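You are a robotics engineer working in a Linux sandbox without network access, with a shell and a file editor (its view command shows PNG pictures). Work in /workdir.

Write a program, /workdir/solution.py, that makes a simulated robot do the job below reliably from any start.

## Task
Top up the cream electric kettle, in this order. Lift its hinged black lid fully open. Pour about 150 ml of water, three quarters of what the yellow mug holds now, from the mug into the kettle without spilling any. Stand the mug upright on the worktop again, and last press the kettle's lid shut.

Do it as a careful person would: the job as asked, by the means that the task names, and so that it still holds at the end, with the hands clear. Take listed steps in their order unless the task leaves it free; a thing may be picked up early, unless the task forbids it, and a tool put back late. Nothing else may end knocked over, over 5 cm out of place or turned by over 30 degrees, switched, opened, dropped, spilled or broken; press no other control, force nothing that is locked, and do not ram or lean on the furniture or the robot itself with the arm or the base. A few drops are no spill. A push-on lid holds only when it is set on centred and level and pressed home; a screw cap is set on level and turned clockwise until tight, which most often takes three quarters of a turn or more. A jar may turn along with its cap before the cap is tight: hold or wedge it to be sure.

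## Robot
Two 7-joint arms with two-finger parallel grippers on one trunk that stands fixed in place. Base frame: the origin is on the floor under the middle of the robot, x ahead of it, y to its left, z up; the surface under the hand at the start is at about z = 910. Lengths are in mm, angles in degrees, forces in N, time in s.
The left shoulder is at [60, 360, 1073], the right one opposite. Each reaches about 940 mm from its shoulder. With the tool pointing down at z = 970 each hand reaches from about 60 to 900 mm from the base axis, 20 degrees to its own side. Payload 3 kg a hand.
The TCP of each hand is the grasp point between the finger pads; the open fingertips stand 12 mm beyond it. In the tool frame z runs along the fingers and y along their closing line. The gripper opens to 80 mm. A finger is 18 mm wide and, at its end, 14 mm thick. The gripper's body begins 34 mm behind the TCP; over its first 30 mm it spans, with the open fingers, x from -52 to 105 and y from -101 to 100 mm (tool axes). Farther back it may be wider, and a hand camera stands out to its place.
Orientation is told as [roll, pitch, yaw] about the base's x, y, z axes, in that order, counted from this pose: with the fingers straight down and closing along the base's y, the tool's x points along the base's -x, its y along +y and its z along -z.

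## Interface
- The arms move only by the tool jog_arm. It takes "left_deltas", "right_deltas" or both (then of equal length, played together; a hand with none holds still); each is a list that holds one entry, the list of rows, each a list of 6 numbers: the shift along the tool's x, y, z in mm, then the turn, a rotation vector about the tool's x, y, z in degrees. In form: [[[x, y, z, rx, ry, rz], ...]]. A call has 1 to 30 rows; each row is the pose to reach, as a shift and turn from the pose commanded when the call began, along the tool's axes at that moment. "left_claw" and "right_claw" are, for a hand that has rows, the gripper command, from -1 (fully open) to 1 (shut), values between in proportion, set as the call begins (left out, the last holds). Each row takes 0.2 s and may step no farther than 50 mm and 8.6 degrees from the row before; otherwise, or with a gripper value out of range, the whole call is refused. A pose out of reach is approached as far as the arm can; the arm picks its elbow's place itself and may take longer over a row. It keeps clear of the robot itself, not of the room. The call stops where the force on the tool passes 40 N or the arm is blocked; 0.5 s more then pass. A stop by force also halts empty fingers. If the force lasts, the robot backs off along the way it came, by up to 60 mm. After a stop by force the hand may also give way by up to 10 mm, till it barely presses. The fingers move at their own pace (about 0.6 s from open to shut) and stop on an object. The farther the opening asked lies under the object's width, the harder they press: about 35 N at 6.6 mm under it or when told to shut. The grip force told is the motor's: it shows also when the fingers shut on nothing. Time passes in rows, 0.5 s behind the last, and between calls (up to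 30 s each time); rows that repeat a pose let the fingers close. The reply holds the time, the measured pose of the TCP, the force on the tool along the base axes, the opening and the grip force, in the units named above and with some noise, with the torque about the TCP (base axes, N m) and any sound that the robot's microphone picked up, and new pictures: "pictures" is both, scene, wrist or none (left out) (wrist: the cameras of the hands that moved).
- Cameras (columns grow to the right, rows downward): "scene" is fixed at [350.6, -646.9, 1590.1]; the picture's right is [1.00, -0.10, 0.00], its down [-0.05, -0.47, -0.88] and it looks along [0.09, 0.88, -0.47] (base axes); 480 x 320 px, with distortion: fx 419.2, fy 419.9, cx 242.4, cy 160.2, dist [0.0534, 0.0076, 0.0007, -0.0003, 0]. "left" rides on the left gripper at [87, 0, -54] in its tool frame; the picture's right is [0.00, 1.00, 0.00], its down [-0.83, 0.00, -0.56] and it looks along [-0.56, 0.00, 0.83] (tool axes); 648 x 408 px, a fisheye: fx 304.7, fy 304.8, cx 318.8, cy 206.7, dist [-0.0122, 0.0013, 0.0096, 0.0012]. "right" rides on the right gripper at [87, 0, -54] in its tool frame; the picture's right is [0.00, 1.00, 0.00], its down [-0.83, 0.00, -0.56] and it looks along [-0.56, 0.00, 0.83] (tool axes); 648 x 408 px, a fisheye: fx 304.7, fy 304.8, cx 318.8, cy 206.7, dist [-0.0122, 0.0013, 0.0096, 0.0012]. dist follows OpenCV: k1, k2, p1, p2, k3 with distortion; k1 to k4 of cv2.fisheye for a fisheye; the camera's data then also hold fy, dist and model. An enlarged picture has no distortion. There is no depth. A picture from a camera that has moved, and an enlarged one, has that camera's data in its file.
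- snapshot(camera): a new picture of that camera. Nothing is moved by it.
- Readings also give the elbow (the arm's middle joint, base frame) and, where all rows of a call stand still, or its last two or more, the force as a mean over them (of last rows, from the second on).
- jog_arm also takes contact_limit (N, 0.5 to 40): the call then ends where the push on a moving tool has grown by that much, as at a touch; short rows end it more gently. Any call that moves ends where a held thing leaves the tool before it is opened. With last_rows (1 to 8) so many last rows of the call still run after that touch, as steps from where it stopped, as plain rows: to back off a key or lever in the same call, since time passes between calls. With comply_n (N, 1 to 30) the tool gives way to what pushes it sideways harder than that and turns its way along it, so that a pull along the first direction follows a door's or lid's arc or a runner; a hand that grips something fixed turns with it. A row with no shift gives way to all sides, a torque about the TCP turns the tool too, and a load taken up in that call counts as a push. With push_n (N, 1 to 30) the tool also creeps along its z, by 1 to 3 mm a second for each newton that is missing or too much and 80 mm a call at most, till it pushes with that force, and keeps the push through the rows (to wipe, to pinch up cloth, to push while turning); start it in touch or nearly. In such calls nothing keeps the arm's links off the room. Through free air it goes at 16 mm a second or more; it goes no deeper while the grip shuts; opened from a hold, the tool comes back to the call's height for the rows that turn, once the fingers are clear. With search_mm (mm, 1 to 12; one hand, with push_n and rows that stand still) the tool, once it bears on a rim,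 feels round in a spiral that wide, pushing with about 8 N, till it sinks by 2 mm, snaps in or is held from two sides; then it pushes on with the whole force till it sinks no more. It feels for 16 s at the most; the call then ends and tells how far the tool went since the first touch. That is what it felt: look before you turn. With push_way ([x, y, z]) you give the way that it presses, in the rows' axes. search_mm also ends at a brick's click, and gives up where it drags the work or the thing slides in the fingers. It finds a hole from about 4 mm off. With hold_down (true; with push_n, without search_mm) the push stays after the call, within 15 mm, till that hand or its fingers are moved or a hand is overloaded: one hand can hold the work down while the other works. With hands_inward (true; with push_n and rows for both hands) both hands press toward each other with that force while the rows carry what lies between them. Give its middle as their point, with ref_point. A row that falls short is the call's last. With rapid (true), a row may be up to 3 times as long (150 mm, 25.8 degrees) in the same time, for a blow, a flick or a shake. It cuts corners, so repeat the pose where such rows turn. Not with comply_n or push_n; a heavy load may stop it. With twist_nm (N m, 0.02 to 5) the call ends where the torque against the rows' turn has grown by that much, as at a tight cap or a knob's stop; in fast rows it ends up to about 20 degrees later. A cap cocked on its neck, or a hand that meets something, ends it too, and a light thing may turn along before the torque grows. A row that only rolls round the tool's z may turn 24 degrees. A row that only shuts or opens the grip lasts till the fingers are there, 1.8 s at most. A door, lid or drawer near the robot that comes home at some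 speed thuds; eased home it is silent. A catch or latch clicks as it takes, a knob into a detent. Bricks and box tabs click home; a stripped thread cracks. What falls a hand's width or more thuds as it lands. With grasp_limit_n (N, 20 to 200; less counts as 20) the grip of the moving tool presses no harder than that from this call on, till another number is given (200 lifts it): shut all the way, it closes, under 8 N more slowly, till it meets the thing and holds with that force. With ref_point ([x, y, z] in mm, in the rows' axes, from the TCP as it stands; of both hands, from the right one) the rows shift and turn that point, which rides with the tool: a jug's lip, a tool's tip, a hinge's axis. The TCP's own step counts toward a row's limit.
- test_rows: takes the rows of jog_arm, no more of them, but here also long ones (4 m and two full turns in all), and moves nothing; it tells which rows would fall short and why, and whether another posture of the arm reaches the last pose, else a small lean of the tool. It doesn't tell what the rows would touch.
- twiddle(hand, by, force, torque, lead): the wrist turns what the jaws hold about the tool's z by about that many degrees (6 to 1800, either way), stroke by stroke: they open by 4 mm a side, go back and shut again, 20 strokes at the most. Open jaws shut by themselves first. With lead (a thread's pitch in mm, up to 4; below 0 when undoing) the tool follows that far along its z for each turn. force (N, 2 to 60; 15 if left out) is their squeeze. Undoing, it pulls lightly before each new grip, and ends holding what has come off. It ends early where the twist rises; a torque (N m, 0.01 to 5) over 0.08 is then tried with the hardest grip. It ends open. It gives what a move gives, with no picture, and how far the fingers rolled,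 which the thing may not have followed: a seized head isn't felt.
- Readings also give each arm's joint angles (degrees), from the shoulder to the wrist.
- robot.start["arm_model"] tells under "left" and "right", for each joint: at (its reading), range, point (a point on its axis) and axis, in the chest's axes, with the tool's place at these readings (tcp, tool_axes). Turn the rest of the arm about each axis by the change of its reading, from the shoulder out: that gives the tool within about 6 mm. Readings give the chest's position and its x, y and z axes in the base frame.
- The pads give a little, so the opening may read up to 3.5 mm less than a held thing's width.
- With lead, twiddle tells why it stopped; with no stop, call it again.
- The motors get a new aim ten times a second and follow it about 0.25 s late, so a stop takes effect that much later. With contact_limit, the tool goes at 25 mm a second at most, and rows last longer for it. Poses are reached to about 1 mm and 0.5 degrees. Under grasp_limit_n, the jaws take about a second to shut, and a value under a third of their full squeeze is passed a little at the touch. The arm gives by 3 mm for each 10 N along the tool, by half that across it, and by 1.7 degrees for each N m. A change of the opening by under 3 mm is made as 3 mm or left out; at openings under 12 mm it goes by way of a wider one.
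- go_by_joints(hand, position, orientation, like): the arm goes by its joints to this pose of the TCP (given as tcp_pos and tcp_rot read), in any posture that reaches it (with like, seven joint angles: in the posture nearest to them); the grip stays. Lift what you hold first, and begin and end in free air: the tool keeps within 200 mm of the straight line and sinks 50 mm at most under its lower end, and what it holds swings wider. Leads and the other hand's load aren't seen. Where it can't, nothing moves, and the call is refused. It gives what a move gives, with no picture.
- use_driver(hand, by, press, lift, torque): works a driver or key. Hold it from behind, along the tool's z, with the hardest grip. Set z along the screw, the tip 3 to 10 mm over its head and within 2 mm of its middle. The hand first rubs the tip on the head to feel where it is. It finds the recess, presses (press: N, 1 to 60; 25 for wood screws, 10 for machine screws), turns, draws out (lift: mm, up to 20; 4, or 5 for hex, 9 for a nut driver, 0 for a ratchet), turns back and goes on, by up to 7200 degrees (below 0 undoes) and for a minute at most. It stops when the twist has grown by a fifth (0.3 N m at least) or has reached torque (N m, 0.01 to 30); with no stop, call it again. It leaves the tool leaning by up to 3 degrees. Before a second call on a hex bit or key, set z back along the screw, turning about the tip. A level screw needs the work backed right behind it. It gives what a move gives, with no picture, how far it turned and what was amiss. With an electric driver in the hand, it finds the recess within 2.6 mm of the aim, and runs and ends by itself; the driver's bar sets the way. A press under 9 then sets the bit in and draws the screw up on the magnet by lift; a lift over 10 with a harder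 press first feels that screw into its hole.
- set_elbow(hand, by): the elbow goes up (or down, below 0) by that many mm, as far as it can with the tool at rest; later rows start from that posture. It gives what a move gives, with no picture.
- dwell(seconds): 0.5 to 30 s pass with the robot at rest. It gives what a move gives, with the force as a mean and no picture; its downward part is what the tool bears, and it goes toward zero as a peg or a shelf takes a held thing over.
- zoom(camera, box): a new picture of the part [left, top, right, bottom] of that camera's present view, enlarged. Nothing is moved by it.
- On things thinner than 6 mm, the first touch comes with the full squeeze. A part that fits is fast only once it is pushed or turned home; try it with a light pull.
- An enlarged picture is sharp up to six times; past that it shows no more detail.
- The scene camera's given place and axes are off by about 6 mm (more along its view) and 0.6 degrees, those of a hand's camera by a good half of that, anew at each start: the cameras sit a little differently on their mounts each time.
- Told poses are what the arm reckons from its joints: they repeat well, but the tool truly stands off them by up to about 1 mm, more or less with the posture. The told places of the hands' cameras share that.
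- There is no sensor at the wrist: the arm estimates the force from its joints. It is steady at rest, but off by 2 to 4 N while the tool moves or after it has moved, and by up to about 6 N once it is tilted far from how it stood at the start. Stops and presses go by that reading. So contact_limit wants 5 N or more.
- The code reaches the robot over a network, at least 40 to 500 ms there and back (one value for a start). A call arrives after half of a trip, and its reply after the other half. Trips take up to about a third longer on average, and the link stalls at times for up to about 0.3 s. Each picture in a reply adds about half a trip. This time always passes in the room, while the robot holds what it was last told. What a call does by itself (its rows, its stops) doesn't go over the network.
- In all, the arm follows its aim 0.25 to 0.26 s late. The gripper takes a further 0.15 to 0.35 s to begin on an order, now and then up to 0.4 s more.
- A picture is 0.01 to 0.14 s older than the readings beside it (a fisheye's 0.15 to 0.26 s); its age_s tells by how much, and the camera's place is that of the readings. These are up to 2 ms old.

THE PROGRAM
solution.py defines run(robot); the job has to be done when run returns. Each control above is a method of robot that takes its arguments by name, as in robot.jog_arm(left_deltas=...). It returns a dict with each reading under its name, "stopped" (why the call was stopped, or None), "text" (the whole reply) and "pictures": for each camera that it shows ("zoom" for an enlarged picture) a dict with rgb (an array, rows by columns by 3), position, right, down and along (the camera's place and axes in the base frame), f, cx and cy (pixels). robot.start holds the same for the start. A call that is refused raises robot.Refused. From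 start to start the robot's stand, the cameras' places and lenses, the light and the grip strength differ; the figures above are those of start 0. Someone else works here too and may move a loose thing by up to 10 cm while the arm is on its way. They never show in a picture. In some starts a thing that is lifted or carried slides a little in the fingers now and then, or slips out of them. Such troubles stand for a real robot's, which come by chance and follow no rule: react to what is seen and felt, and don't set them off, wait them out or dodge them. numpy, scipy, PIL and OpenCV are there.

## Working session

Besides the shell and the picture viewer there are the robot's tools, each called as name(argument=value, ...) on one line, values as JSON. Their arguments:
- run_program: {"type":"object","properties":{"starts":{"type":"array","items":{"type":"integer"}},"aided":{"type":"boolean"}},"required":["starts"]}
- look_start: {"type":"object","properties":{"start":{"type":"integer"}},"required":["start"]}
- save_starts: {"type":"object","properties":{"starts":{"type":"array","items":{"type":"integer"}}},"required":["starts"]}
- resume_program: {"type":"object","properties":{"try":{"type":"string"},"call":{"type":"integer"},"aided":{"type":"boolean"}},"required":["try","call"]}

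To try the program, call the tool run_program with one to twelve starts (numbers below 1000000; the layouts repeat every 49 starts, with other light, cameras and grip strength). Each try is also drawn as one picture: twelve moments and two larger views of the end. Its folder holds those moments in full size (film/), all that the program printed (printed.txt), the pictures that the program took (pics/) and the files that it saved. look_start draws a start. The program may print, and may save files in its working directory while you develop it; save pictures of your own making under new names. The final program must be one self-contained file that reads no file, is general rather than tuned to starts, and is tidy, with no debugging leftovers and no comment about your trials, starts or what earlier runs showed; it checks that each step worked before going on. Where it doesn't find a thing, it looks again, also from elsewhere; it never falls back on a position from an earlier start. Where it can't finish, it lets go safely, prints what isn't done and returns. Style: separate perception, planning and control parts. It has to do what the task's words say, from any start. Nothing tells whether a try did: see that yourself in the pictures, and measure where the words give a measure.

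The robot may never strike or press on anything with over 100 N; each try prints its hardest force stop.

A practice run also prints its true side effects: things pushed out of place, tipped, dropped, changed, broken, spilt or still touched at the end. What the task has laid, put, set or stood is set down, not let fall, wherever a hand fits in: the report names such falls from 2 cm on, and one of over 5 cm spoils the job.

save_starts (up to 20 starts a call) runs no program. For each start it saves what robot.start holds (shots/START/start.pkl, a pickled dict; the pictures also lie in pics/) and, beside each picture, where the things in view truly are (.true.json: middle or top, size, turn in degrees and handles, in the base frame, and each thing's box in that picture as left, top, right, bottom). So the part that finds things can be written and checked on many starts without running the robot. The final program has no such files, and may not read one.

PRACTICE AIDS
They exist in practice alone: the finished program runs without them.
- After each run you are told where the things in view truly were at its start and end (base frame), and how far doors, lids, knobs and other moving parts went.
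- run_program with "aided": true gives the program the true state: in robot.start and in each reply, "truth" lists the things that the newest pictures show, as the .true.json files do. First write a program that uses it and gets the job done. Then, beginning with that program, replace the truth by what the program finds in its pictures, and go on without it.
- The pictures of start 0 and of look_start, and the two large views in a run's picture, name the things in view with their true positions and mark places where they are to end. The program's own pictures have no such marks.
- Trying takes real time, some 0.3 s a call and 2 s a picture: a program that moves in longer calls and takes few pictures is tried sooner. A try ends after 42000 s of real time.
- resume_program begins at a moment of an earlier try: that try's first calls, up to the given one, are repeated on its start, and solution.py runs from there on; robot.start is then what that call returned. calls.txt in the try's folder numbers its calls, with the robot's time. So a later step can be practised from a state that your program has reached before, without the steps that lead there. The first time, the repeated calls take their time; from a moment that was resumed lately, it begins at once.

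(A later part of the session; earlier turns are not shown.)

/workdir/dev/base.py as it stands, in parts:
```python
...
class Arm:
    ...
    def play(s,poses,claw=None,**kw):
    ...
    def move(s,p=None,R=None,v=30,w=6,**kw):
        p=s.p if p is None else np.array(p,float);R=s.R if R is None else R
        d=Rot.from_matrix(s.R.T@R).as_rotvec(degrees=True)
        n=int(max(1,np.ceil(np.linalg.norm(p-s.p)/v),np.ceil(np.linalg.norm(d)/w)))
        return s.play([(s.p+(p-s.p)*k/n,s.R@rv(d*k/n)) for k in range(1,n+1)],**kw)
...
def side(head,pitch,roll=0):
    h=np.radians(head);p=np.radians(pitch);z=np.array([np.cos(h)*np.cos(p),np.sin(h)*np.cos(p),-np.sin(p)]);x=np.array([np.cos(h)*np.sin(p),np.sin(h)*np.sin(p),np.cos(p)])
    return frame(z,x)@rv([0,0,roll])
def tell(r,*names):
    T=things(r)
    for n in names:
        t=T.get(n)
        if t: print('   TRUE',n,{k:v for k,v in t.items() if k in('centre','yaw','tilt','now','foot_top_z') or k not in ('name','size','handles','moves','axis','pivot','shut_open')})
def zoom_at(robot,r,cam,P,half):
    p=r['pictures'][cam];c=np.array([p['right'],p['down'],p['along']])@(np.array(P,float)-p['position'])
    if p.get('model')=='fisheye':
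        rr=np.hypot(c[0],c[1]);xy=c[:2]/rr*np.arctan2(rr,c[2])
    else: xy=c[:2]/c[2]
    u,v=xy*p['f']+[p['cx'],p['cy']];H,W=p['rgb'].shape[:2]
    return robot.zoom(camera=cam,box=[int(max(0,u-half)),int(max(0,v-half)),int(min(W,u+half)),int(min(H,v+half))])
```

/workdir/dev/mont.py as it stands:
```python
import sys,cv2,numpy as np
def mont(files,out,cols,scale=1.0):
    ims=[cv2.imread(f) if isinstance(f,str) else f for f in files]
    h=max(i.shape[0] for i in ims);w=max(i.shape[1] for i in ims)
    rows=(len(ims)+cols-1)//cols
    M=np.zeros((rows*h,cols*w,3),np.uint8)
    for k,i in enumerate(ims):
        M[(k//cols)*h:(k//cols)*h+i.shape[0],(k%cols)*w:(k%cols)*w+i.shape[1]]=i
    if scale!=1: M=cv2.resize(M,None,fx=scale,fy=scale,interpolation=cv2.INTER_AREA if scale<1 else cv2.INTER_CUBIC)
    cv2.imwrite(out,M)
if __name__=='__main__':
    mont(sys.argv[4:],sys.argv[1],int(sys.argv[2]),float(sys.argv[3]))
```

run_program(starts=[0], aided=true)

```text
start 0: the program ran to its end; ended at 44 s after 30 calls; force stops 0; side effects: none; picture: runs/004_start0/film.png
truly, at the start (base frame, mm): kettle lid middle [619.0, -35.0, 1125.0], turned to -0.0 degrees (shut 0.0, open 82.0); mug middle [399.0, 114.0, 956.0], turned -60.0 degrees; kettle middle [620.0, -7.0, 1024.0], turned 90.0 degrees; cooker side unit worktop top [588.0, -1150.0, 910.0], turned -90.0 degrees; toaster lever middle [601.0, -400.0, 1036.0], slid to -0.0 (shut 0.0, open 76.0)
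truly, at the end (base frame, mm): kettle lid middle [620.0, 16.0, 1182.0], turned to 82.0 degrees (shut 0.0, open 82.0); mug middle [399.0, 114.0, 956.0], turned -60.0 degrees; kettle middle [620.0, -6.0, 1024.0], turned 90.0 degrees; frying pan middle [502.0, 331.0, 963.0], turned -60.0 degrees; kettle switch middle [717.0, 18.0, 948.0], turned to 0.0 degrees (shut 0.0, open 14.0); kettle base socket switch middle [891.0, 80.0, 1163.0], turned to 10.0 degrees (shut -10.0, open 10.0); kettle base middle [620.0, -38.0, 921.0], turned 90.0 degrees; kettle base plug middle [894.0, 80.0, 1100.0], turned -90.0 degrees; tea bag middle [743.0, 175.0, 918.0], turned -88.0 degrees; kettle base cord middle [826.0, 50.0, 948.0]; tea bag dish middle [780.0, 170.0, 925.0], turned -90.0 degrees; teaspoon middle [370.0, -60.0, 917.0], turned 80.0 degrees; tea bag middle [795.0, 174.0, 918.0], turned -93.0 degrees; saucepan lid middle [458.0, 683.0, 1035.0], turned -60.0 degrees; saucepan middle [500.0, 610.0, 969.0], turned -60.0 degrees; cooker oven dial middle [290.0, 345.0, 857.0], turned to 0.0 degrees (shut 0.0, open 260.0)
truly, parts that move: kettle lid turns from 0 (shut) to 82 (open) degrees: -0 at the start, -0 to 82 on the way, 82 at the end; toaster lever slides from 0 (shut) to 76 (open) mm: -0 at the start, -0 to -0 on the way, -0 at the end; cooker oven dial turns from 0 (shut) to 260 (open) degrees: 0 at the start, 0 to 0 on the way, 0 at the end; cooker front right knob turns from 180 (shut) to 0 (open) degrees: 180 at the start, 180 to 180 on the way, 180 at the end; cooker back right knob turns from 180 (shut) to 0 (open) degrees: 180 at the start, 180 to 180 on the way, 180 at the end; toaster browning dial turns from 0 (shut) to 250 (open) degrees: 100 at the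 start, 100 to 100 on the way, 100 at the end; kettle switch turns from 0 (shut) to 14 (open) degrees: 0 at the start, 0 to 0 on the way, 0 at the end; kettle base socket switch turns from -10 (shut) to 10 (open) degrees: 10 at the start, 10 to 10 on the way, 10 at the end
': [926.0, 1122.0]}
t=36.4 right p=[619.3, 20.1, 1202.9] r=[69.5, 9.0, -130.2] F=[-0.8, -0.6, -1.3] T=[0.12, 0.12, -0.02] w=22.6 g=35.3 q=[46.4, 16.3, 3.8, 93.7, -72.9, 80.8, -152.4] stop=None
     ["right joints allow a turn about the tool's z of: [270.0, -50.0]"]
   TRUE kettle lid {'centre': [620.0, 2.0, 1179.0], 'now': 68.9}
   TRUE kettle {'centre': [620.0, -7.0, 1024.0], 'yaw': 90.0, 'tilt': 0, 'foot_top_z': [926.0, 1122.0]}
t=37.4 right p=[619.4, 28.7, 1202.9] r=[73.4, 4.5, -129.7] F=[1.5, 1.4, -4.2] T=[-0.04, 0.2, -0.5] w=22.6 g=35.0 q=[47.8, 18.9, 3.7, 91.4, -75.7, 84.5, -155.9] stop=None
     ["right joints allow a turn about the tool's z of: [270.0, -50.0]"]
   TRUE kettle lid {'centre': [620.0, 9.0, 1181.0], 'now': 74.9}
   TRUE kettle {'centre': [620.0, -6.0, 1024.0], 'yaw': 90.0, 'tilt': 0, 'foot_top_z': [926.0, 1122.0]}
t=38.5 right p=[619.3, 33.8, 1202.5] r=[75.9, 1.4, -129.2] F=[0.6, 1.9, -2.1] T=[0.08, 0.19, -0.1] w=22.9 g=34.5 q=[48.7, 20.3, 3.6, 90.4, -77.6, 86.4, -158.2] stop=None
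     ["right joints allow a turn about the tool's z of: [270.0, -50.0]"]
   TRUE kettle lid {'centre': [620.0, 12.0, 1182.0], 'now': 78.8}
   TRUE kettle {'centre': [620.0, -6.0, 1024.0], 'yaw': 90.0, 'tilt': 0, 'foot_top_z': [926.0, 1122.0]}
t=39.4 right p=[619.5, 36.3, 1202.0] r=[77.0, -0.1, -129.2] F=[-0.1, 0.9, 0.5] T=[0.03, 0.05, -0.04] w=22.9 g=34.5 q=[49.1, 21.1, 3.5, 89.7, -78.5, 87.4, -159.4] stop=None
     ["right joints allow a turn about the tool's z of: [280.0, -40.0]"]
   TRUE kettle lid {'centre': [620.0, 14.0, 1182.0], 'now': 80.7}
   TRUE kettle {'centre': [620.0, -6.0, 1024.0], 'yaw': 90.0, 'tilt': 0, 'foot_top_z': [926.0, 1122.0]}
t=41.7 right p=[619.5, 36.6, 1201.9] r=[77.1, -0.3, -129.2] F=[1.3, 1.5, 0.4] T=[-0.15, 0.0, -0.16] w=43.7 g=0.1 q=[49.2, 21.2, 3.5, 89.7, -78.5, 87.5, -159.5] stop=None
     ["right joints allow a turn about the tool's z of: [280.0, -40.0]"]
   TRUE kettle lid {'centre': [620.0, 16.0, 1182.0], 'now': 82.0}
   TRUE kettle {'centre': [620.0, -6.0, 1024.0], 'yaw': 90.0, 'tilt': 0, 'foot_top_z': [926.0, 1122.0]}
t=43.9 right p=[573.9, 73.4, 1215.8] r=[77.1, -0.3, -129.3] F=[0.3, 3.7, 2.9] T=[0.12, 0.2, -0.51] w=43.7 g=0.0 q=[53.2, 21.6, 5.7, 87.2, -77.3, 93.8, -160.1] stop=None
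     ["right joints allow a turn about the tool's z of: [280.0, -40.0]"]
   TRUE kettle lid {'centre': [620.0, 16.0, 1182.0], 'now': 82.0}
   TRUE kettle {'centre': [620.0, -6.0, 1024.0], 'yaw': 90.0, 'tilt': 0, 'foot_top_z': [926.0, 1122.0]}
```

```bash
cd /workdir; grep -v "joints allow.*]\"]$" runs/004_start0/printed.txt | grep -v "TRUE kettle {" | cut -c1-220; ls runs/004_start0/pics/*.png;  python3 dev/mont.py dev/m2.png 3 1 $(ls runs/004_start0/pics/*.png | grep -v scene | tail -12)
```

```text
t=1.8 left p=[300.4, 203.2, 1299.8] r=[0.0, -0.1, 0.0] F=[1.0, -1.2, 0.2] T=[-0.01, 0.17, 0.03] w=79.9 g=0.1 q=[12.1, -46.2, 11.4, 124.0, 8.3, 101.4, 21.7] stop=None
t=3.6 left p=[299.4, 380.0, 1299.8] r=[-0.1, -0.1, -0.1] F=[0.5, -0.9, 0.5] T=[-0.26, -0.15, 0.12] w=79.9 g=0.1 q=[8.8, -52.9, -6.5, 127.8, -5.2, 104.7, 3.5] stop=None
t=7.2 left p=[449.8, 379.8, 1230.4] r=[0.2, -0.1, -90.2] F=[1.1, 0.1, 0.6] T=[-0.26, -0.01, 0.18] w=79.9 g=0.1 q=[38.4, -36.3, -29.8, 124.4, -17.1, 88.1, -76.0] stop=None
t=9.2 left p=[519.9, 329.7, 1230.2] r=[0.2, -39.9, -89.9] F=[1.0, -0.2, 1.1] T=[-0.03, 0.04, 0.15] w=79.9 g=0.0 q=[53.8, -31.7, -52.3, 119.9, 15.6, 76.9, -87.8] stop=None
t=12.8 right p=[399.4, -199.6, 1300.5] r=[0.2, 0.2, 90.3] F=[1.7, -0.1, 2.8] T=[0.11, 0.02, -0.11] w=79.9 g=0.0 q=[27.9, -29.9, -1.8, 114.2, -1.0, 95.9, -64.0] stop=None
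t=16.3 right p=[399.6, -200.3, 1300.0] r=[0.1, 0.0, 179.3] F=[0.7, -1.6, 1.5] T=[0.12, 0.06, -0.14] w=79.9 g=0.1 q=[47.0, -31.5, -14.8, 114.3, -7.8, 96.3, -145.8] stop=None
t=18.7 right p=[566.8, -59.8, 1193.7] r=[0.5, 49.8, -169.6] F=[-1.0, 0.8, 3.8] T=[-0.13, 0.17, -0.1] w=44.0 g=0.0 q=[35.8, -13.0, -5.5, 130.5, -50.4, 21.6, -119.3] stop=None
t=22.2 right p=[619.6, -51.1, 1147.8] r=[0.3, 49.8, -169.7] F=[-0.5, 1.6, 2.8] T=[-0.07, 0.21, -0.04] w=44.0 g=0.1 q=[33.0, -1.6, -6.3, 124.1, -56.2, 15.6, -114.2] stop=None
   TRUE kettle lid {'centre': [619.0, -35.0, 1125.0], 'now': -0.0}
t=24.3 right p=[619.3, -50.9, 1148.7] r=[0.3, 49.9, -169.7] F=[0.5, 1.1, 4.2] T=[0.1, 0.15, 0.2] w=22.9 g=34.9 q=[33.1, -1.6, -6.3, 124.1, -56.1, 15.7, -114.2] stop=None
   TRUE kettle lid {'centre': [619.0, -35.0, 1125.0], 'now': -0.0}
t=25.3 right p=[619.2, -50.8, 1149.1] r=[2.5, 49.5, -168.2] F=[-1.6, 2.1, -2.5] T=[0.07, 0.29, -0.14] w=22.9 g=35.3 q=[33.3, -1.7, -6.0, 123.7, -56.1, 17.3, -115.0] stop=None
   TRUE kettle lid {'centre': [619.0, -35.0, 1125.0], 'now': 0.1}
t=26.1 right p=[620.2, -49.6, 1153.2] r=[6.9, 49.1, -164.7] F=[-2.2, 0.3, -1.5] T=[-0.39, 0.28, 0.03] w=22.9 g=34.9 q=[33.7, -1.7, -5.5, 122.8, -56.0, 20.1, -117.0] stop=None
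   TRUE kettle lid {'centre': [620.0, -35.0, 1128.0], 'now': 3.1}
t=26.9 right p=[619.8, -48.4, 1155.9] r=[9.4, 48.7, -162.8] F=[-1.1, -0.8, -1.0] T=[-0.26, 0.22, 0.0] w=22.9 g=34.6 q=[34.0, -1.8, -5.1, 122.2, -56.0, 22.1, -118.1] stop=None
   TRUE kettle lid {'centre': [620.0, -35.0, 1130.0], 'now': 5.2}
t=27.8 right p=[619.6, -47.5, 1158.2] r=[12.2, 47.9, -160.7] F=[-2.3, -0.5, -0.2] T=[-0.27, -0.06, -0.22] w=22.9 g=35.8 q=[34.3, -1.7, -4.7, 121.5, -55.7, 24.3, -119.6] stop=None
   TRUE kettle lid {'centre': [620.0, -34.0, 1132.0], 'now': 7.2}
t=28.8 right p=[619.8, -45.0, 1162.9] r=[17.3, 46.4, -157.0] F=[1.4, 0.5, -1.9] T=[-0.17, 0.2, -0.23] w=22.9 g=34.9 q=[34.9, -1.6, -4.0, 120.1, -55.4, 28.4, -122.3] stop=None
   TRUE kettle lid {'centre': [620.0, -34.0, 1136.0], 'now': 10.9}
t=30.1 right p=[619.5, -38.9, 1172.2] r=[27.5, 42.7, -149.8] F=[-0.8, -0.3, 0.3] T=[-0.33, 0.04, -0.26] w=22.9 g=35.3 q=[36.2, -0.5, -2.3, 116.5, -56.1, 37.1, -126.9] stop=None
   TRUE kettle lid {'centre': [620.0, -32.0, 1144.0], 'now': 19.1}
t=31.6 right p=[619.4, -29.9, 1182.2] r=[38.3, 37.3, -142.9] F=[-0.5, 0.0, 1.1] T=[-0.03, 0.16, 0.05] w=22.9 g=34.3 q=[37.8, 1.5, -0.4, 112.1, -58.4, 46.8, -131.7] stop=None
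   TRUE kettle lid {'centre': [620.0, -28.0, 1153.0], 'now': 28.9}
t=33.3 right p=[619.4, -12.7, 1194.1] r=[52.0, 27.3, -135.4] F=[-2.9, -0.5, -1.6] T=[-0.24, -0.15, -0.16] w=22.9 g=35.0 q=[40.7, 6.2, 2.0, 104.9, -63.1, 61.1, -139.3] stop=None
   TRUE kettle lid {'centre': [620.0, -19.0, 1165.0], 'now': 44.3}
t=35.0 right p=[619.1, 6.6, 1201.3] r=[63.1, 16.3, -131.4] F=[-1.1, -0.4, -0.9] T=[0.1, 0.19, -0.21] w=22.9 g=34.9 q=[44.0, 12.1, 3.5, 97.9, -68.8, 73.7, -147.1] stop=None
   TRUE kettle lid {'centre': [620.0, -7.0, 1175.0], 'now': 59.3}
t=36.4 right p=[619.3, 20.1, 1202.9] r=[69.5, 9.0, -130.2] F=[-0.8, -0.6, -1.3] T=[0.12, 0.12, -0.02] w=22.6 g=35.3 q=[46.4, 16.3, 3.8, 93.7, -72.9, 80.8, -152.4] stop=None
   TRUE kettle lid {'centre': [620.0, 2.0, 1179.0], 'now': 68.9}
t=37.4 right p=[619.4, 28.7, 1202.9] r=[73.4, 4.5, -129.7] F=[1.5, 1.4, -4.2] T=[-0.04, 0.2, -0.5] w=22.6 g=35.0 q=[47.8, 18.9, 3.7, 91.4, -75.7, 84.5, -155.9] stop=None
   TRUE kettle lid {'centre': [620.0, 9.0, 1181.0], 'now': 74.9}
t=38.5 right p=[619.3, 33.8, 1202.5] r=[75.9, 1.4, -129.2] F=[0.6, 1.9, -2.1] T=[0.08, 0.19, -0.1] w=22.9 g=34.5 q=[48.7, 20.3, 3.6, 90.4, -77.6, 86.4, -158.2] stop=None
   TRUE kettle lid {'centre': [620.0, 12.0, 1182.0], 'now': 78.8}
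t=39.4 right p=[619.5, 36.3, 1202.0] r=[77.0, -0.1, -129.2] F=[-0.1, 0.9, 0.5] T=[0.03, 0.05, -0.04] w=22.9 g=34.5 q=[49.1, 21.1, 3.5, 89.7, -78.5, 87.4, -159.4] stop=None
   TRUE kettle lid {'centre': [620.0, 14.0, 1182.0], 'now': 80.7}
t=41.7 right p=[619.5, 36.6, 1201.9] r=[77.1, -0.3, -129.2] F=[1.3, 1.5, 0.4] T=[-0.15, 0.0, -0.16] w=43.7 g=0.1 q=[49.2, 21.2, 3.5, 89.7, -78.5, 87.5, -159.5] stop=None
   TRUE kettle lid {'centre': [620.0, 16.0, 1182.0], 'now': 82.0}
t=43.9 right p=[573.9, 73.4, 1215.8] r=[77.1, -0.3, -129.3] F=[0.3, 3.7, 2.9] T=[0.12, 0.2, -0.51] w=43.7 g=0.0 q=[53.2, 21.6, 5.7, 87.2, -77.3, 93.8, -160.1] stop=None
   TRUE kettle lid {'centre': [620.0, 16.0, 1182.0], 'now': 82.0}
runs/004_start0/pics/000_left.png
runs/004_start0/pics/000_right.png
runs/004_start0/pics/000_scene.png
runs/004_start0/pics/009_right.png
runs/004_start0/pics/009_scene.png
runs/004_start0/pics/010_right.png
runs/004_start0/pics/010_scene.png
runs/004_start0/pics/011_right.png
runs/004_start0/pics/011_scene.png
runs/004_start0/pics/012_left.png
runs/004_start0/pics/013_scene.png
runs/004_start0/pics/014_scene.png
runs/004_start0/pics/015_scene.png
runs/004_start0/pics/016_scene.png
runs/004_start0/pics/017_scene.png
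runs/004_start0/pics/018_scene.png
runs/004_start0/pics/019_scene.png
runs/004_start0/pics/020_right.png
runs/004_start0/pics/020_scene.png
runs/004_start0/pics/021_scene.png
runs/004_start0/pics/022_scene.png
runs/004_start0/pics/023_scene.png
runs/004_start0/pics/024_scene.png
runs/004_start0/pics/025_right.png
runs/004_start0/pics/025_scene.png
runs/004_start0/pics/026_left.png
runs/004_start0/pics/027_zoom.png
runs/004_start0/pics/028_scene.png
runs/004_start0/pics/029_right.png
runs/004_start0/pics/029_scene.png
runs/004_start0/pics/030_zoom.png
runs/004_start0/pics/031_left.png
runs/004_start0/pics/032_zoom.png
```

View /workdir/dev/m2.png

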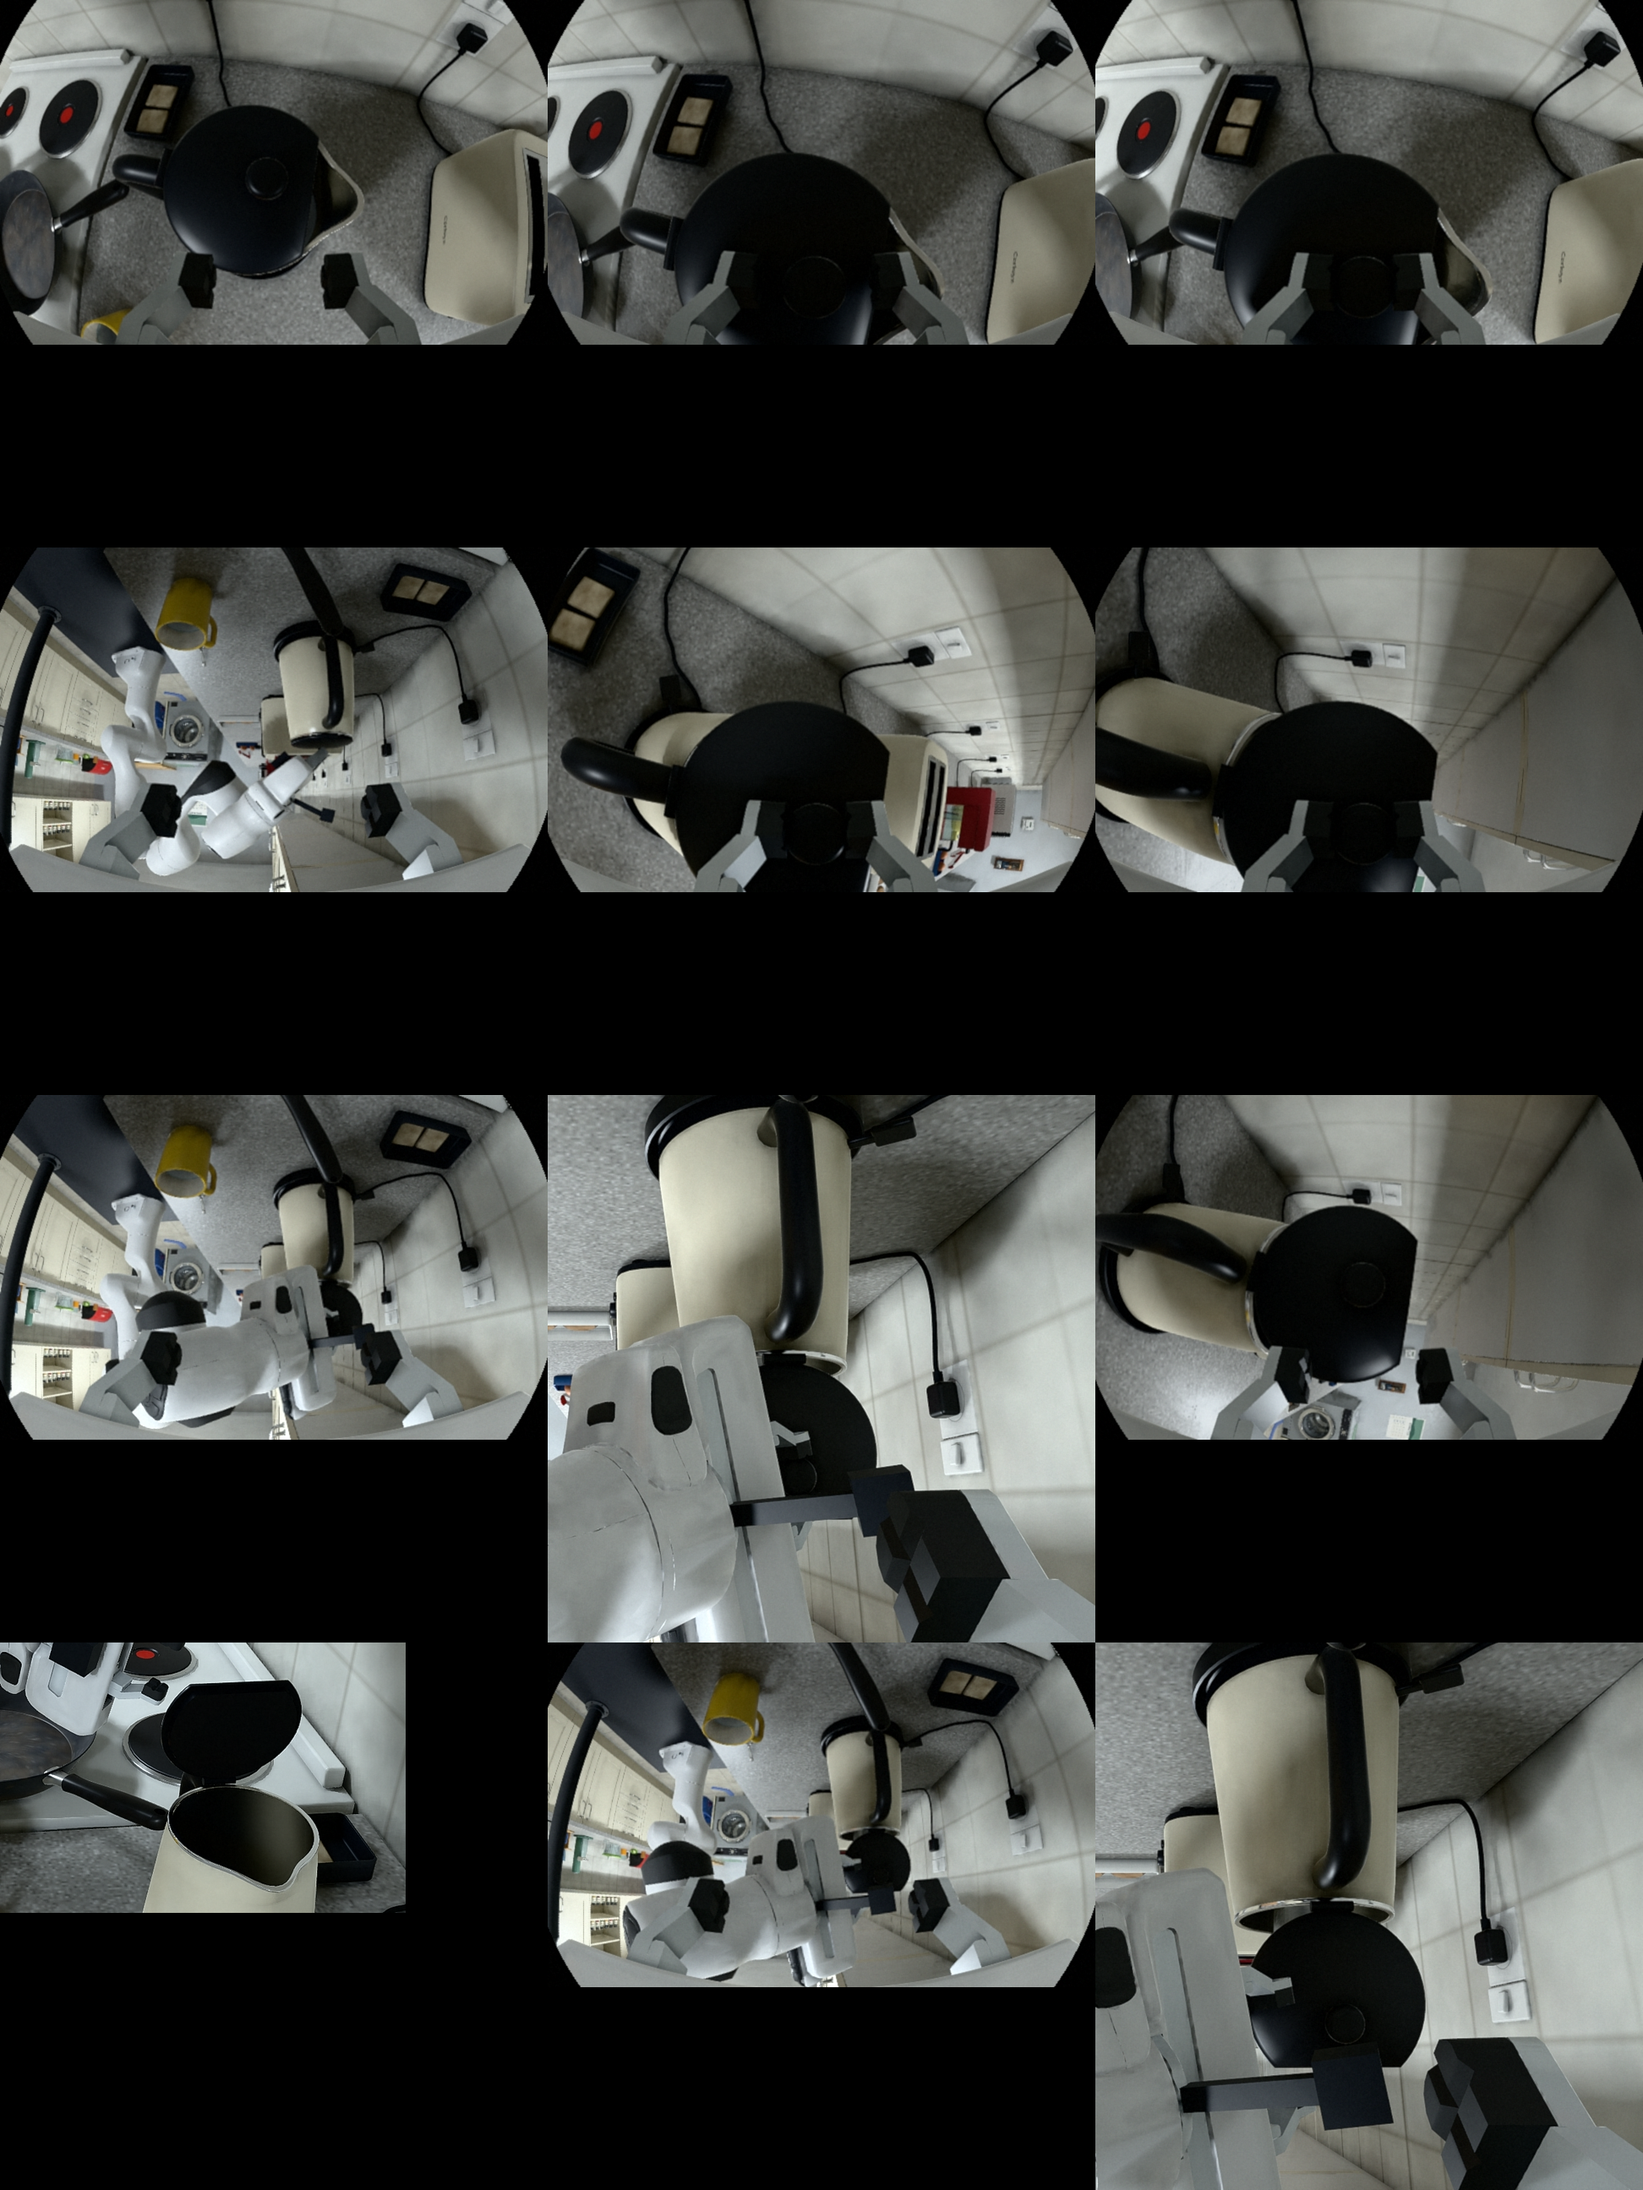

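```bash
cd /workdir; cat runs/004_start0/calls.txt | tail -5; sed -i "s/extra=\[l for l in r\['text'\].split('\\\\n') if not l.startswith(('t:','left_','right_','chest','pictures'))\]/extra=[l for l in r['text'].split('\\\\n') if not l.startswith(('t:','left_','right_','chest','pictures')) and 'joints allow' not in l]/" dev/base.py; grep -n extra= dev/base.py
cat > dev/e3.py <<'E'
def run(robot):
    L=Arm(robot,'left');A=Arm(robot,'right')
    mug=np.array([389.25,130.9,965.])
    A.move([470,80,1220],side(-15,40))
    r=A.move([350,140,1080],side(-20,35),claw=-1,pictures='both');tell(r,'mug')
    zoom_at(robot,r,'right',mug+[0,0,30],110)
    Rg=side(-20,0);z=Rg[:,2]
    r=A.move(mug-z*85+[0,0,50],side(-20,10),pictures='both');tell(r,'mug')
    r=A.move(mug-z*70,Rg,v=15,pictures='both');tell(r,'mug')
    zoom_at(robot,r,'right',mug+[0,0,30],130)
    for d in [40,25,20,15,12,9,7,5,3]:
        r=A.move(mug-z*d,Rg,v=4,contact_limit=6,pictures='wrist');tell(r,'mug')
        if r['stopped']:break
    r=A.play([(A.p,A.R)]*6,claw=1,pictures='both');tell(r,'mug')
    r=A.move(A.p+[0,0,20],v=5,pictures='both');tell(r,'mug')
    r=A.move(A.p+[0,0,100],v=15,pictures='both');tell(r,'mug')
    r=robot.dwell(seconds=5);print(r['text'])
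    r=robot.snapshot(camera='right');tell(r,'mug')
E
cat dev/base.py dev/e3.py > solution.py
```

```text
26 41.7 s jog_arm
27 43.9 s jog_arm
28 44.1 s zoom
29 44.2 s snapshot
30 44.4 s zoom
25:            extra=[l for l in r['text'].split('\n') if not l.startswith(('t:','left_','right_','chest','pictures')) and 'joints allow' not in l]
```

resume_program(try="004_start0", call=27, aided=true)

```text
start 0: the program ran to its end; ended at 75 s after 20 calls; force stops 0; side effects: tea mug is still touched; picture: runs/005_start0/film.png
truly, at the start (base frame, mm): kettle lid middle [619.0, -35.0, 1125.0], turned to -0.0 degrees (shut 0.0, open 82.0); mug middle [399.0, 114.0, 956.0], turned -60.0 degrees; kettle middle [620.0, -7.0, 1024.0], turned 90.0 degrees; cooker side unit worktop top [588.0, -1150.0, 910.0], turned -90.0 degrees; toaster lever middle [601.0, -400.0, 1036.0], slid to -0.0 (shut 0.0, open 76.0)
truly, at the end (base frame, mm): kettle lid middle [620.0, 16.0, 1182.0], turned to 82.0 degrees (shut 0.0, open 82.0); mug middle [401.0, 114.0, 1076.0], turned -59.0 degrees; kettle middle [620.0, -6.0, 1024.0], turned 90.0 degrees; teaspoon middle [370.0, -60.0, 917.0], turned 80.0 degrees; frying pan middle [502.0, 331.0, 963.0], turned -60.0 degrees; cooker oven dial middle [290.0, 345.0, 857.0], turned to 0.0 degrees (shut 0.0, open 260.0); kettle base middle [620.0, -38.0, 921.0], turned 90.0 degrees; kettle switch middle [717.0, 18.0, 948.0], turned to 0.0 degrees (shut 0.0, open 14.0); tea bag middle [743.0, 175.0, 918.0], turned -88.0 degrees; cooker front right knob middle [290.0, 449.0, 857.0], turned to 180.0 degrees (shut 180.0, open 0.0); saucepan lid middle [458.0, 683.0, 1035.0], turned -60.0 degrees; tea bag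 dish middle [780.0, 170.0, 925.0], turned -90.0 degrees; saucepan middle [500.0, 610.0, 969.0], turned -60.0 degrees; tea bag middle [795.0, 174.0, 918.0], turned -93.0 degrees
truly, parts that move: kettle lid turns from 0 (shut) to 82 (open) degrees: -0 at the start, -0 to 82 on the way, 82 at the end; toaster lever slides from 0 (shut) to 76 (open) mm: -0 at the start, -0 to -0 on the way, -0 at the end; cooker oven dial turns from 0 (shut) to 260 (open) degrees: 0 at the start, 0 to 0 on the way, 0 at the end; cooker front right knob turns from 180 (shut) to 0 (open) degrees: 180 at the start, 180 to 180 on the way, 180 at the end; cooker back right knob turns from 180 (shut) to 0 (open) degrees: 180 at the start, 180 to 180 on the way, 180 at the end; toaster browning dial turns from 0 (shut) to 250 (open) degrees: 100 at the start, 100 to 100 on the way, 100 at the end; kettle switch turns from 0 (shut) to 14 (open) degrees: 0 at the start, 0 to 0 on the way, 0 at the end; kettle base socket switch turns from -10 (shut) to 10 (open) degrees: 10 at the start, 10 to 10 on the way, 10 at the end
2.9, 964.2] r=[-149.0, 90.0, 11.0] F=[-0.1, 0.7, 0.8] T=[0.0, 0.12, -0.09] w=79.9 g=0.3 q=[96.9, 33.6, -21.5, 112.9, -76.2, 85.8, -36.8] stop=None
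   TRUE mug {'centre': [400.0, 114.0, 956.0], 'yaw': -60.0, 'tilt': 0, 'foot_top_z': [910.0, 1002.0]}
t=63.0 right p=[386.0, 131.5, 964.2] r=[-147.5, 90.0, 12.5] F=[0.4, 2.9, 3.5] T=[0.1, 0.37, -0.23] w=79.9 g=0.0 q=[96.7, 33.5, -21.6, 113.1, -76.4, 85.6, -36.7] stop=None
   TRUE mug {'centre': [400.0, 114.0, 956.0], 'yaw': -59.0, 'tilt': 0, 'foot_top_z': [910.0, 1002.0]}
t=63.8 right p=[386.6, 131.6, 964.4] r=[-146.9, 90.0, 13.2] F=[-2.2, 0.8, 2.0] T=[-0.02, 0.19, 0.04] w=79.9 g=0.0 q=[96.7, 33.5, -21.6, 113.0, -76.5, 85.5, -36.7] stop=None
   TRUE mug {'centre': [400.0, 114.0, 956.0], 'yaw': -59.0, 'tilt': 0, 'foot_top_z': [910.0, 1002.0]}
t=65.8 right p=[387.1, 131.6, 964.3] r=[-151.9, 89.8, 8.2] F=[-1.7, 1.2, 1.6] T=[-0.05, 0.15, -0.01] w=78.4 g=34.9 q=[96.6, 33.6, -21.7, 113.0, -76.6, 85.5, -36.6] stop=None
   TRUE mug {'centre': [401.0, 114.0, 956.0], 'yaw': -59.0, 'tilt': 0, 'foot_top_z': [910.0, 1002.0]}
t=67.3 right p=[386.9, 132.1, 984.6] r=[-126.4, 90.0, 33.7] F=[1.7, 1.9, -3.3] T=[0.1, 0.21, -0.19] w=78.4 g=35.1 q=[96.9, 31.0, -21.8, 113.7, -77.2, 86.1, -38.2] stop=None
   TRUE mug {'centre': [400.0, 115.0, 976.0], 'yaw': -59.0, 'tilt': 0, 'foot_top_z': [930.0, 1022.0]}
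t=69.4 right p=[387.0, 131.4, 1084.4] r=[-121.1, 90.0, 39.0] F=[-0.3, 1.5, -4.1] T=[-0.08, 0.19, -0.15] w=78.4 g=34.9 q=[99.1, 19.7, -23.9, 115.1, -79.9, 89.4, -47.1] stop=None
   TRUE mug {'centre': [401.0, 114.0, 1076.0], 'yaw': -59.0, 'tilt': 0, 'foot_top_z': [1030.0, 1122.0]}
t: 75.1
left_tcp_pos: [520.4, 330.3, 1230.1]
left_tcp_rot: [0.3, -39.9, -89.9]
left_wrist_force: [0.4, -1.2, 0.6]
left_mean force: [0.39, -1.37, 0.66]
left_torque: [-0.1, -0.21, 0.31]
left_grip_width: 79.9
left_grip_force: 0.1
left_joint angles: [53.7, -31.6, -52.3, 119.8, 15.6, 76.9, -87.8]
left_elbow: [39.9, 497.0, 1369.1]
right_tcp_pos: [387.1, 131.4, 1084.3]
right_tcp_rot: [-126.3, 89.9, 33.7]
right_wrist_force: [-0.2, 1.4, -4.2]
right_mean force: [-0.1, 1.46, -4.12]
right_torque: [-0.07, 0.17, -0.14]
right_grip_width: 78.4
right_grip_force: 34.9
right_joint angles: [99.1, 19.7, -23.9, 115.1, -80.0, 89.4, -47.1]
right_elbow: [65.0, -179.0, 1345.0]
chest position: [0.1, -0.1, 1072.9]
chest axes: [[1.0, 0.0, -0.0001], [0.0, 1.0, 0.0], [0.0001, 0.0, 1.0]]
   TRUE mug {'centre': [401.0, 114.0, 1076.0], 'yaw': -59.0, 'tilt': 0, 'foot_top_z': [1030.0, 1122.0]}
```

```bash
cd /workdir; head -34 runs/005_start0/printed.txt | cut -c1-200; ls runs/005_start0/pics/*.png | tr '\n' ' ';  python3 dev/mont.py dev/m2.png 3 1 $(ls runs/005_start0/pics/*.png | grep -v scene | sed -n '3,7p;10p;13,18p')
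```

```text
t=47.6 right p=[470.4, 79.8, 1219.3] r=[-0.1, 50.1, 164.8] F=[1.0, 2.5, 0.3] T=[-0.16, 0.06, -0.19] w=43.7 g=0.1 q=[49.5, -2.3, 9.2, 109.6, -53.0, 66.7, -86.3] stop=None
t=49.6 right p=[350.6, 139.6, 1079.2] r=[-0.1, 55.3, 160.0] F=[1.0, 1.8, 0.6] T=[-0.22, 0.0, -0.24] w=79.9 g=0.0 q=[57.8, 8.8, 18.1, 114.5, -59.9, 77.3, -58.7] stop=None
   TRUE mug {'centre': [399.0, 114.0, 956.0], 'yaw': -60.0, 'tilt': 0, 'foot_top_z': [910.0, 1002.0]}
t=52.2 right p=[310.2, 159.4, 1015.0] r=[-1.1, 80.2, 158.8] F=[1.3, 0.5, 2.4] T=[-0.02, 0.26, 0.03] w=79.9 g=0.0 q=[101.2, 24.8, -18.5, 111.9, -67.5, 87.7, -44.4] stop=None
   TRUE mug {'centre': [399.0, 114.0, 956.0], 'yaw': -60.0, 'tilt': 0, 'foot_top_z': [910.0, 1002.0]}
t=53.7 right p=[324.6, 154.4, 964.5] r=[-140.6, 89.7, 19.6] F=[-1.0, 1.9, 2.0] T=[-0.02, 0.2, -0.19] w=79.9 g=0.0 q=[101.3, 34.7, -19.2, 110.4, -71.7, 90.8, -37.6] stop=None
   TRUE mug {'centre': [399.0, 114.0, 956.0], 'yaw': -60.0, 'tilt': 0, 'foot_top_z': [910.0, 1002.0]}
t=56.1 right p=[352.5, 144.0, 964.3] r=[-146.3, 90.0, 13.8] F=[0.6, 1.1, 1.6] T=[-0.09, 0.27, -0.08] w=79.9 g=0.1 q=[99.2, 34.0, -20.2, 111.8, -73.7, 88.4, -37.2] stop=None
   TRUE mug {'centre': [399.0, 114.0, 956.0], 'yaw': -60.0, 'tilt': 0, 'foot_top_z': [910.0, 1002.0]}
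t=57.6 right p=[366.7, 139.0, 964.2] r=[-152.2, 90.0, 7.8] F=[-0.2, 1.2, 0.6] T=[-0.07, 0.06, -0.11] w=79.9 g=0.0 q=[98.2, 33.8, -20.8, 112.3, -74.8, 87.2, -37.0] stop=None
   TRUE mug {'centre': [399.0, 114.0, 956.0], 'yaw': -60.0, 'tilt': 0, 'foot_top_z': [910.0, 1002.0]}
t=58.6 right p=[371.0, 137.2, 964.0] r=[-154.0, 90.0, 6.1] F=[-0.9, 2.3, 1.5] T=[-0.05, 0.13, -0.27] w=79.9 g=0.0 q=[97.8, 33.7, -21.0, 112.6, -75.2, 86.8, -36.9] stop=None
   TRUE mug {'centre': [399.0, 114.0, 956.0], 'yaw': -60.0, 'tilt': 0, 'foot_top_z': [910.0, 1002.0]}
t=59.6 right p=[375.4, 135.7, 964.1] r=[-149.3, 90.0, 10.8] F=[-1.2, 3.0, 2.5] T=[-0.03, 0.17, -0.3] w=79.9 g=0.0 q=[97.5, 33.6, -21.2, 112.7, -75.6, 86.4, -36.8] stop=None
   TRUE mug {'centre': [399.0, 114.0, 956.0], 'yaw': -60.0, 'tilt': 0, 'foot_top_z': [910.0, 1002.0]}
t=60.5 right p=[378.8, 134.5, 964.2] r=[-152.0, 90.0, 8.0] F=[-0.9, 3.1, 2.7] T=[-0.02, 0.13, -0.3] w=79.9 g=0.1 q=[97.3, 33.6, -21.3, 112.8, -75.8, 86.1, -36.8] stop=None
   TRUE mug {'centre': [400.0, 114.0, 956.0], 'yaw': -60.0, 'tilt': 0, 'foot_top_z': [910.0, 1002.0]}
t=61.3 right p=[381.0, 133.2, 964.0] r=[-147.8, 90.0, 12.2] F=[0.6, 0.4, 3.0] T=[0.05, 0.24, -0.02] w=79.9 g=0.1 q=[97.1, 33.5, -21.4, 113.0, -76.0, 85.9, -36.7] stop=None
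   TRUE mug {'centre': [400.0, 114.0, 956.0], 'yaw': -60.0, 'tilt': 0, 'foot_top_z': [910.0, 1002.0]}
t=62.1 right p=[383.4, 132.9, 964.2] r=[-149.0, 90.0, 11.0] F=[-0.1, 0.7, 0.8] T=[0.0, 0.12, -0.09] w=79.9 g=0.3 q=[96.9, 33.6, -21.5, 112.9, -76.2, 85.8, -36.8] stop=None
   TRUE mug {'centre': [400.0, 114.0, 956.0], 'yaw': -60.0, 'tilt': 0, 'foot_top_z': [910.0, 1002.0]}
t=63.0 right p=[386.0, 131.5, 964.2] r=[-147.5, 90.0, 12.5] F=[0.4, 2.9, 3.5] T=[0.1, 0.37, -0.23] w=79.9 g=0.0 q=[96.7, 33.5, -21.6, 113.1, -76.4, 85.6, -36.7] stop=None
   TRUE mug {'centre': [400.0, 114.0, 956.0], 'yaw': -59.0, 'tilt': 0, 'foot_top_z': [910.0, 1002.0]}
t=63.8 right p=[386.6, 131.6, 964.4] r=[-146.9, 90.0, 13.2] F=[-2.2, 0.8, 2.0] T=[-0.02, 0.19, 0.04] w=79.9 g=0.0 q=[96.7, 33.5, -21.6, 113.0, -76.5, 85.5, -36.7] stop=None
   TRUE mug {'centre': [400.0, 114.0, 956.0], 'yaw': -59.0, 'tilt': 0, 'foot_top_z': [910.0, 1002.0]}
t=65.8 right p=[387.1, 131.6, 964.3] r=[-151.9, 89.8, 8.2] F=[-1.7, 1.2, 1.6] T=[-0.05, 0.15, -0.01] w=78.4 g=34.9 q=[96.6, 33.6, -21.7, 113.0, -76.6, 85.5, -36.6] stop=None
   TRUE mug {'centre': [401.0, 114.0, 956.0], 'yaw': -59.0, 'tilt': 0, 'foot_top_z': [910.0, 1002.0]}
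t=67.3 right p=[386.9, 132.1, 984.6] r=[-126.4, 90.0, 33.7] F=[1.7, 1.9, -3.3] T=[0.1, 0.21, -0.19] w=78.4 g=35.1 q=[96.9, 31.0, -21.8, 113.7, -77.2, 86.1, -38.2] stop=None
   TRUE mug {'centre': [400.0, 115.0, 976.0], 'yaw': -59.0, 'tilt': 0, 'foot_top_z': [930.0, 1022.0]}
t=69.4 right p=[387.0, 131.4, 1084.4] r=[-121.1, 90.0, 39.0] F=[-0.3, 1.5, -4.1] T=[-0.08, 0.19, -0.15] w=78.4 g=34.9 q=[99.1, 19.7, -23.9, 115.1, -79.9, 89.4, -47.1] stop=None
   TRUE mug {'centre': [401.0, 114.0, 1076.0], 'yaw': -59.0, 'tilt': 0, 'foot_top_z': [1030.0, 1122.0]}
t: 75.1
left_tcp_pos: [520.4, 330.3, 1230.1]
left_tcp_rot: [0.3, -39.9, -89.9]
runs/005_start0/pics/035_right.png runs/005_start0/pics/035_scene.png runs/005_start0/pics/037_right.png runs/005_start0/pics/037_scene.png runs/005_start0/pics/038_zoom.png runs/005_start0/pics/039_right.png runs/005_start0/pics/039_scene.png runs/005_start0/pics/040_right.png runs/005_start0/pics/040_scene.png runs/005_start0/pics/041_zoom.png runs/005_start0/pics/042_right.png runs/005_start0/pics/043_right.png runs/005_start0/pics/044_right.png runs/005_start0/pics/045_right.png runs/005_start0/pics/047_right.png runs/005_start0/pics/048_right.png runs/005_start0/pics/049_right.png runs/005_start0/pics/050_right.png runs/005_start0/pics/051_right.png runs/005_start0/pics/052_right.png runs/005_start0/pics/052_scene.png runs/005_start0/pics/053_right.png runs/005_start0/pics/053_scene.png runs/005_start0/pics/054_right.png runs/005_start0/pics/054_scene.png runs/005_start0/pics/057_right.png 
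```

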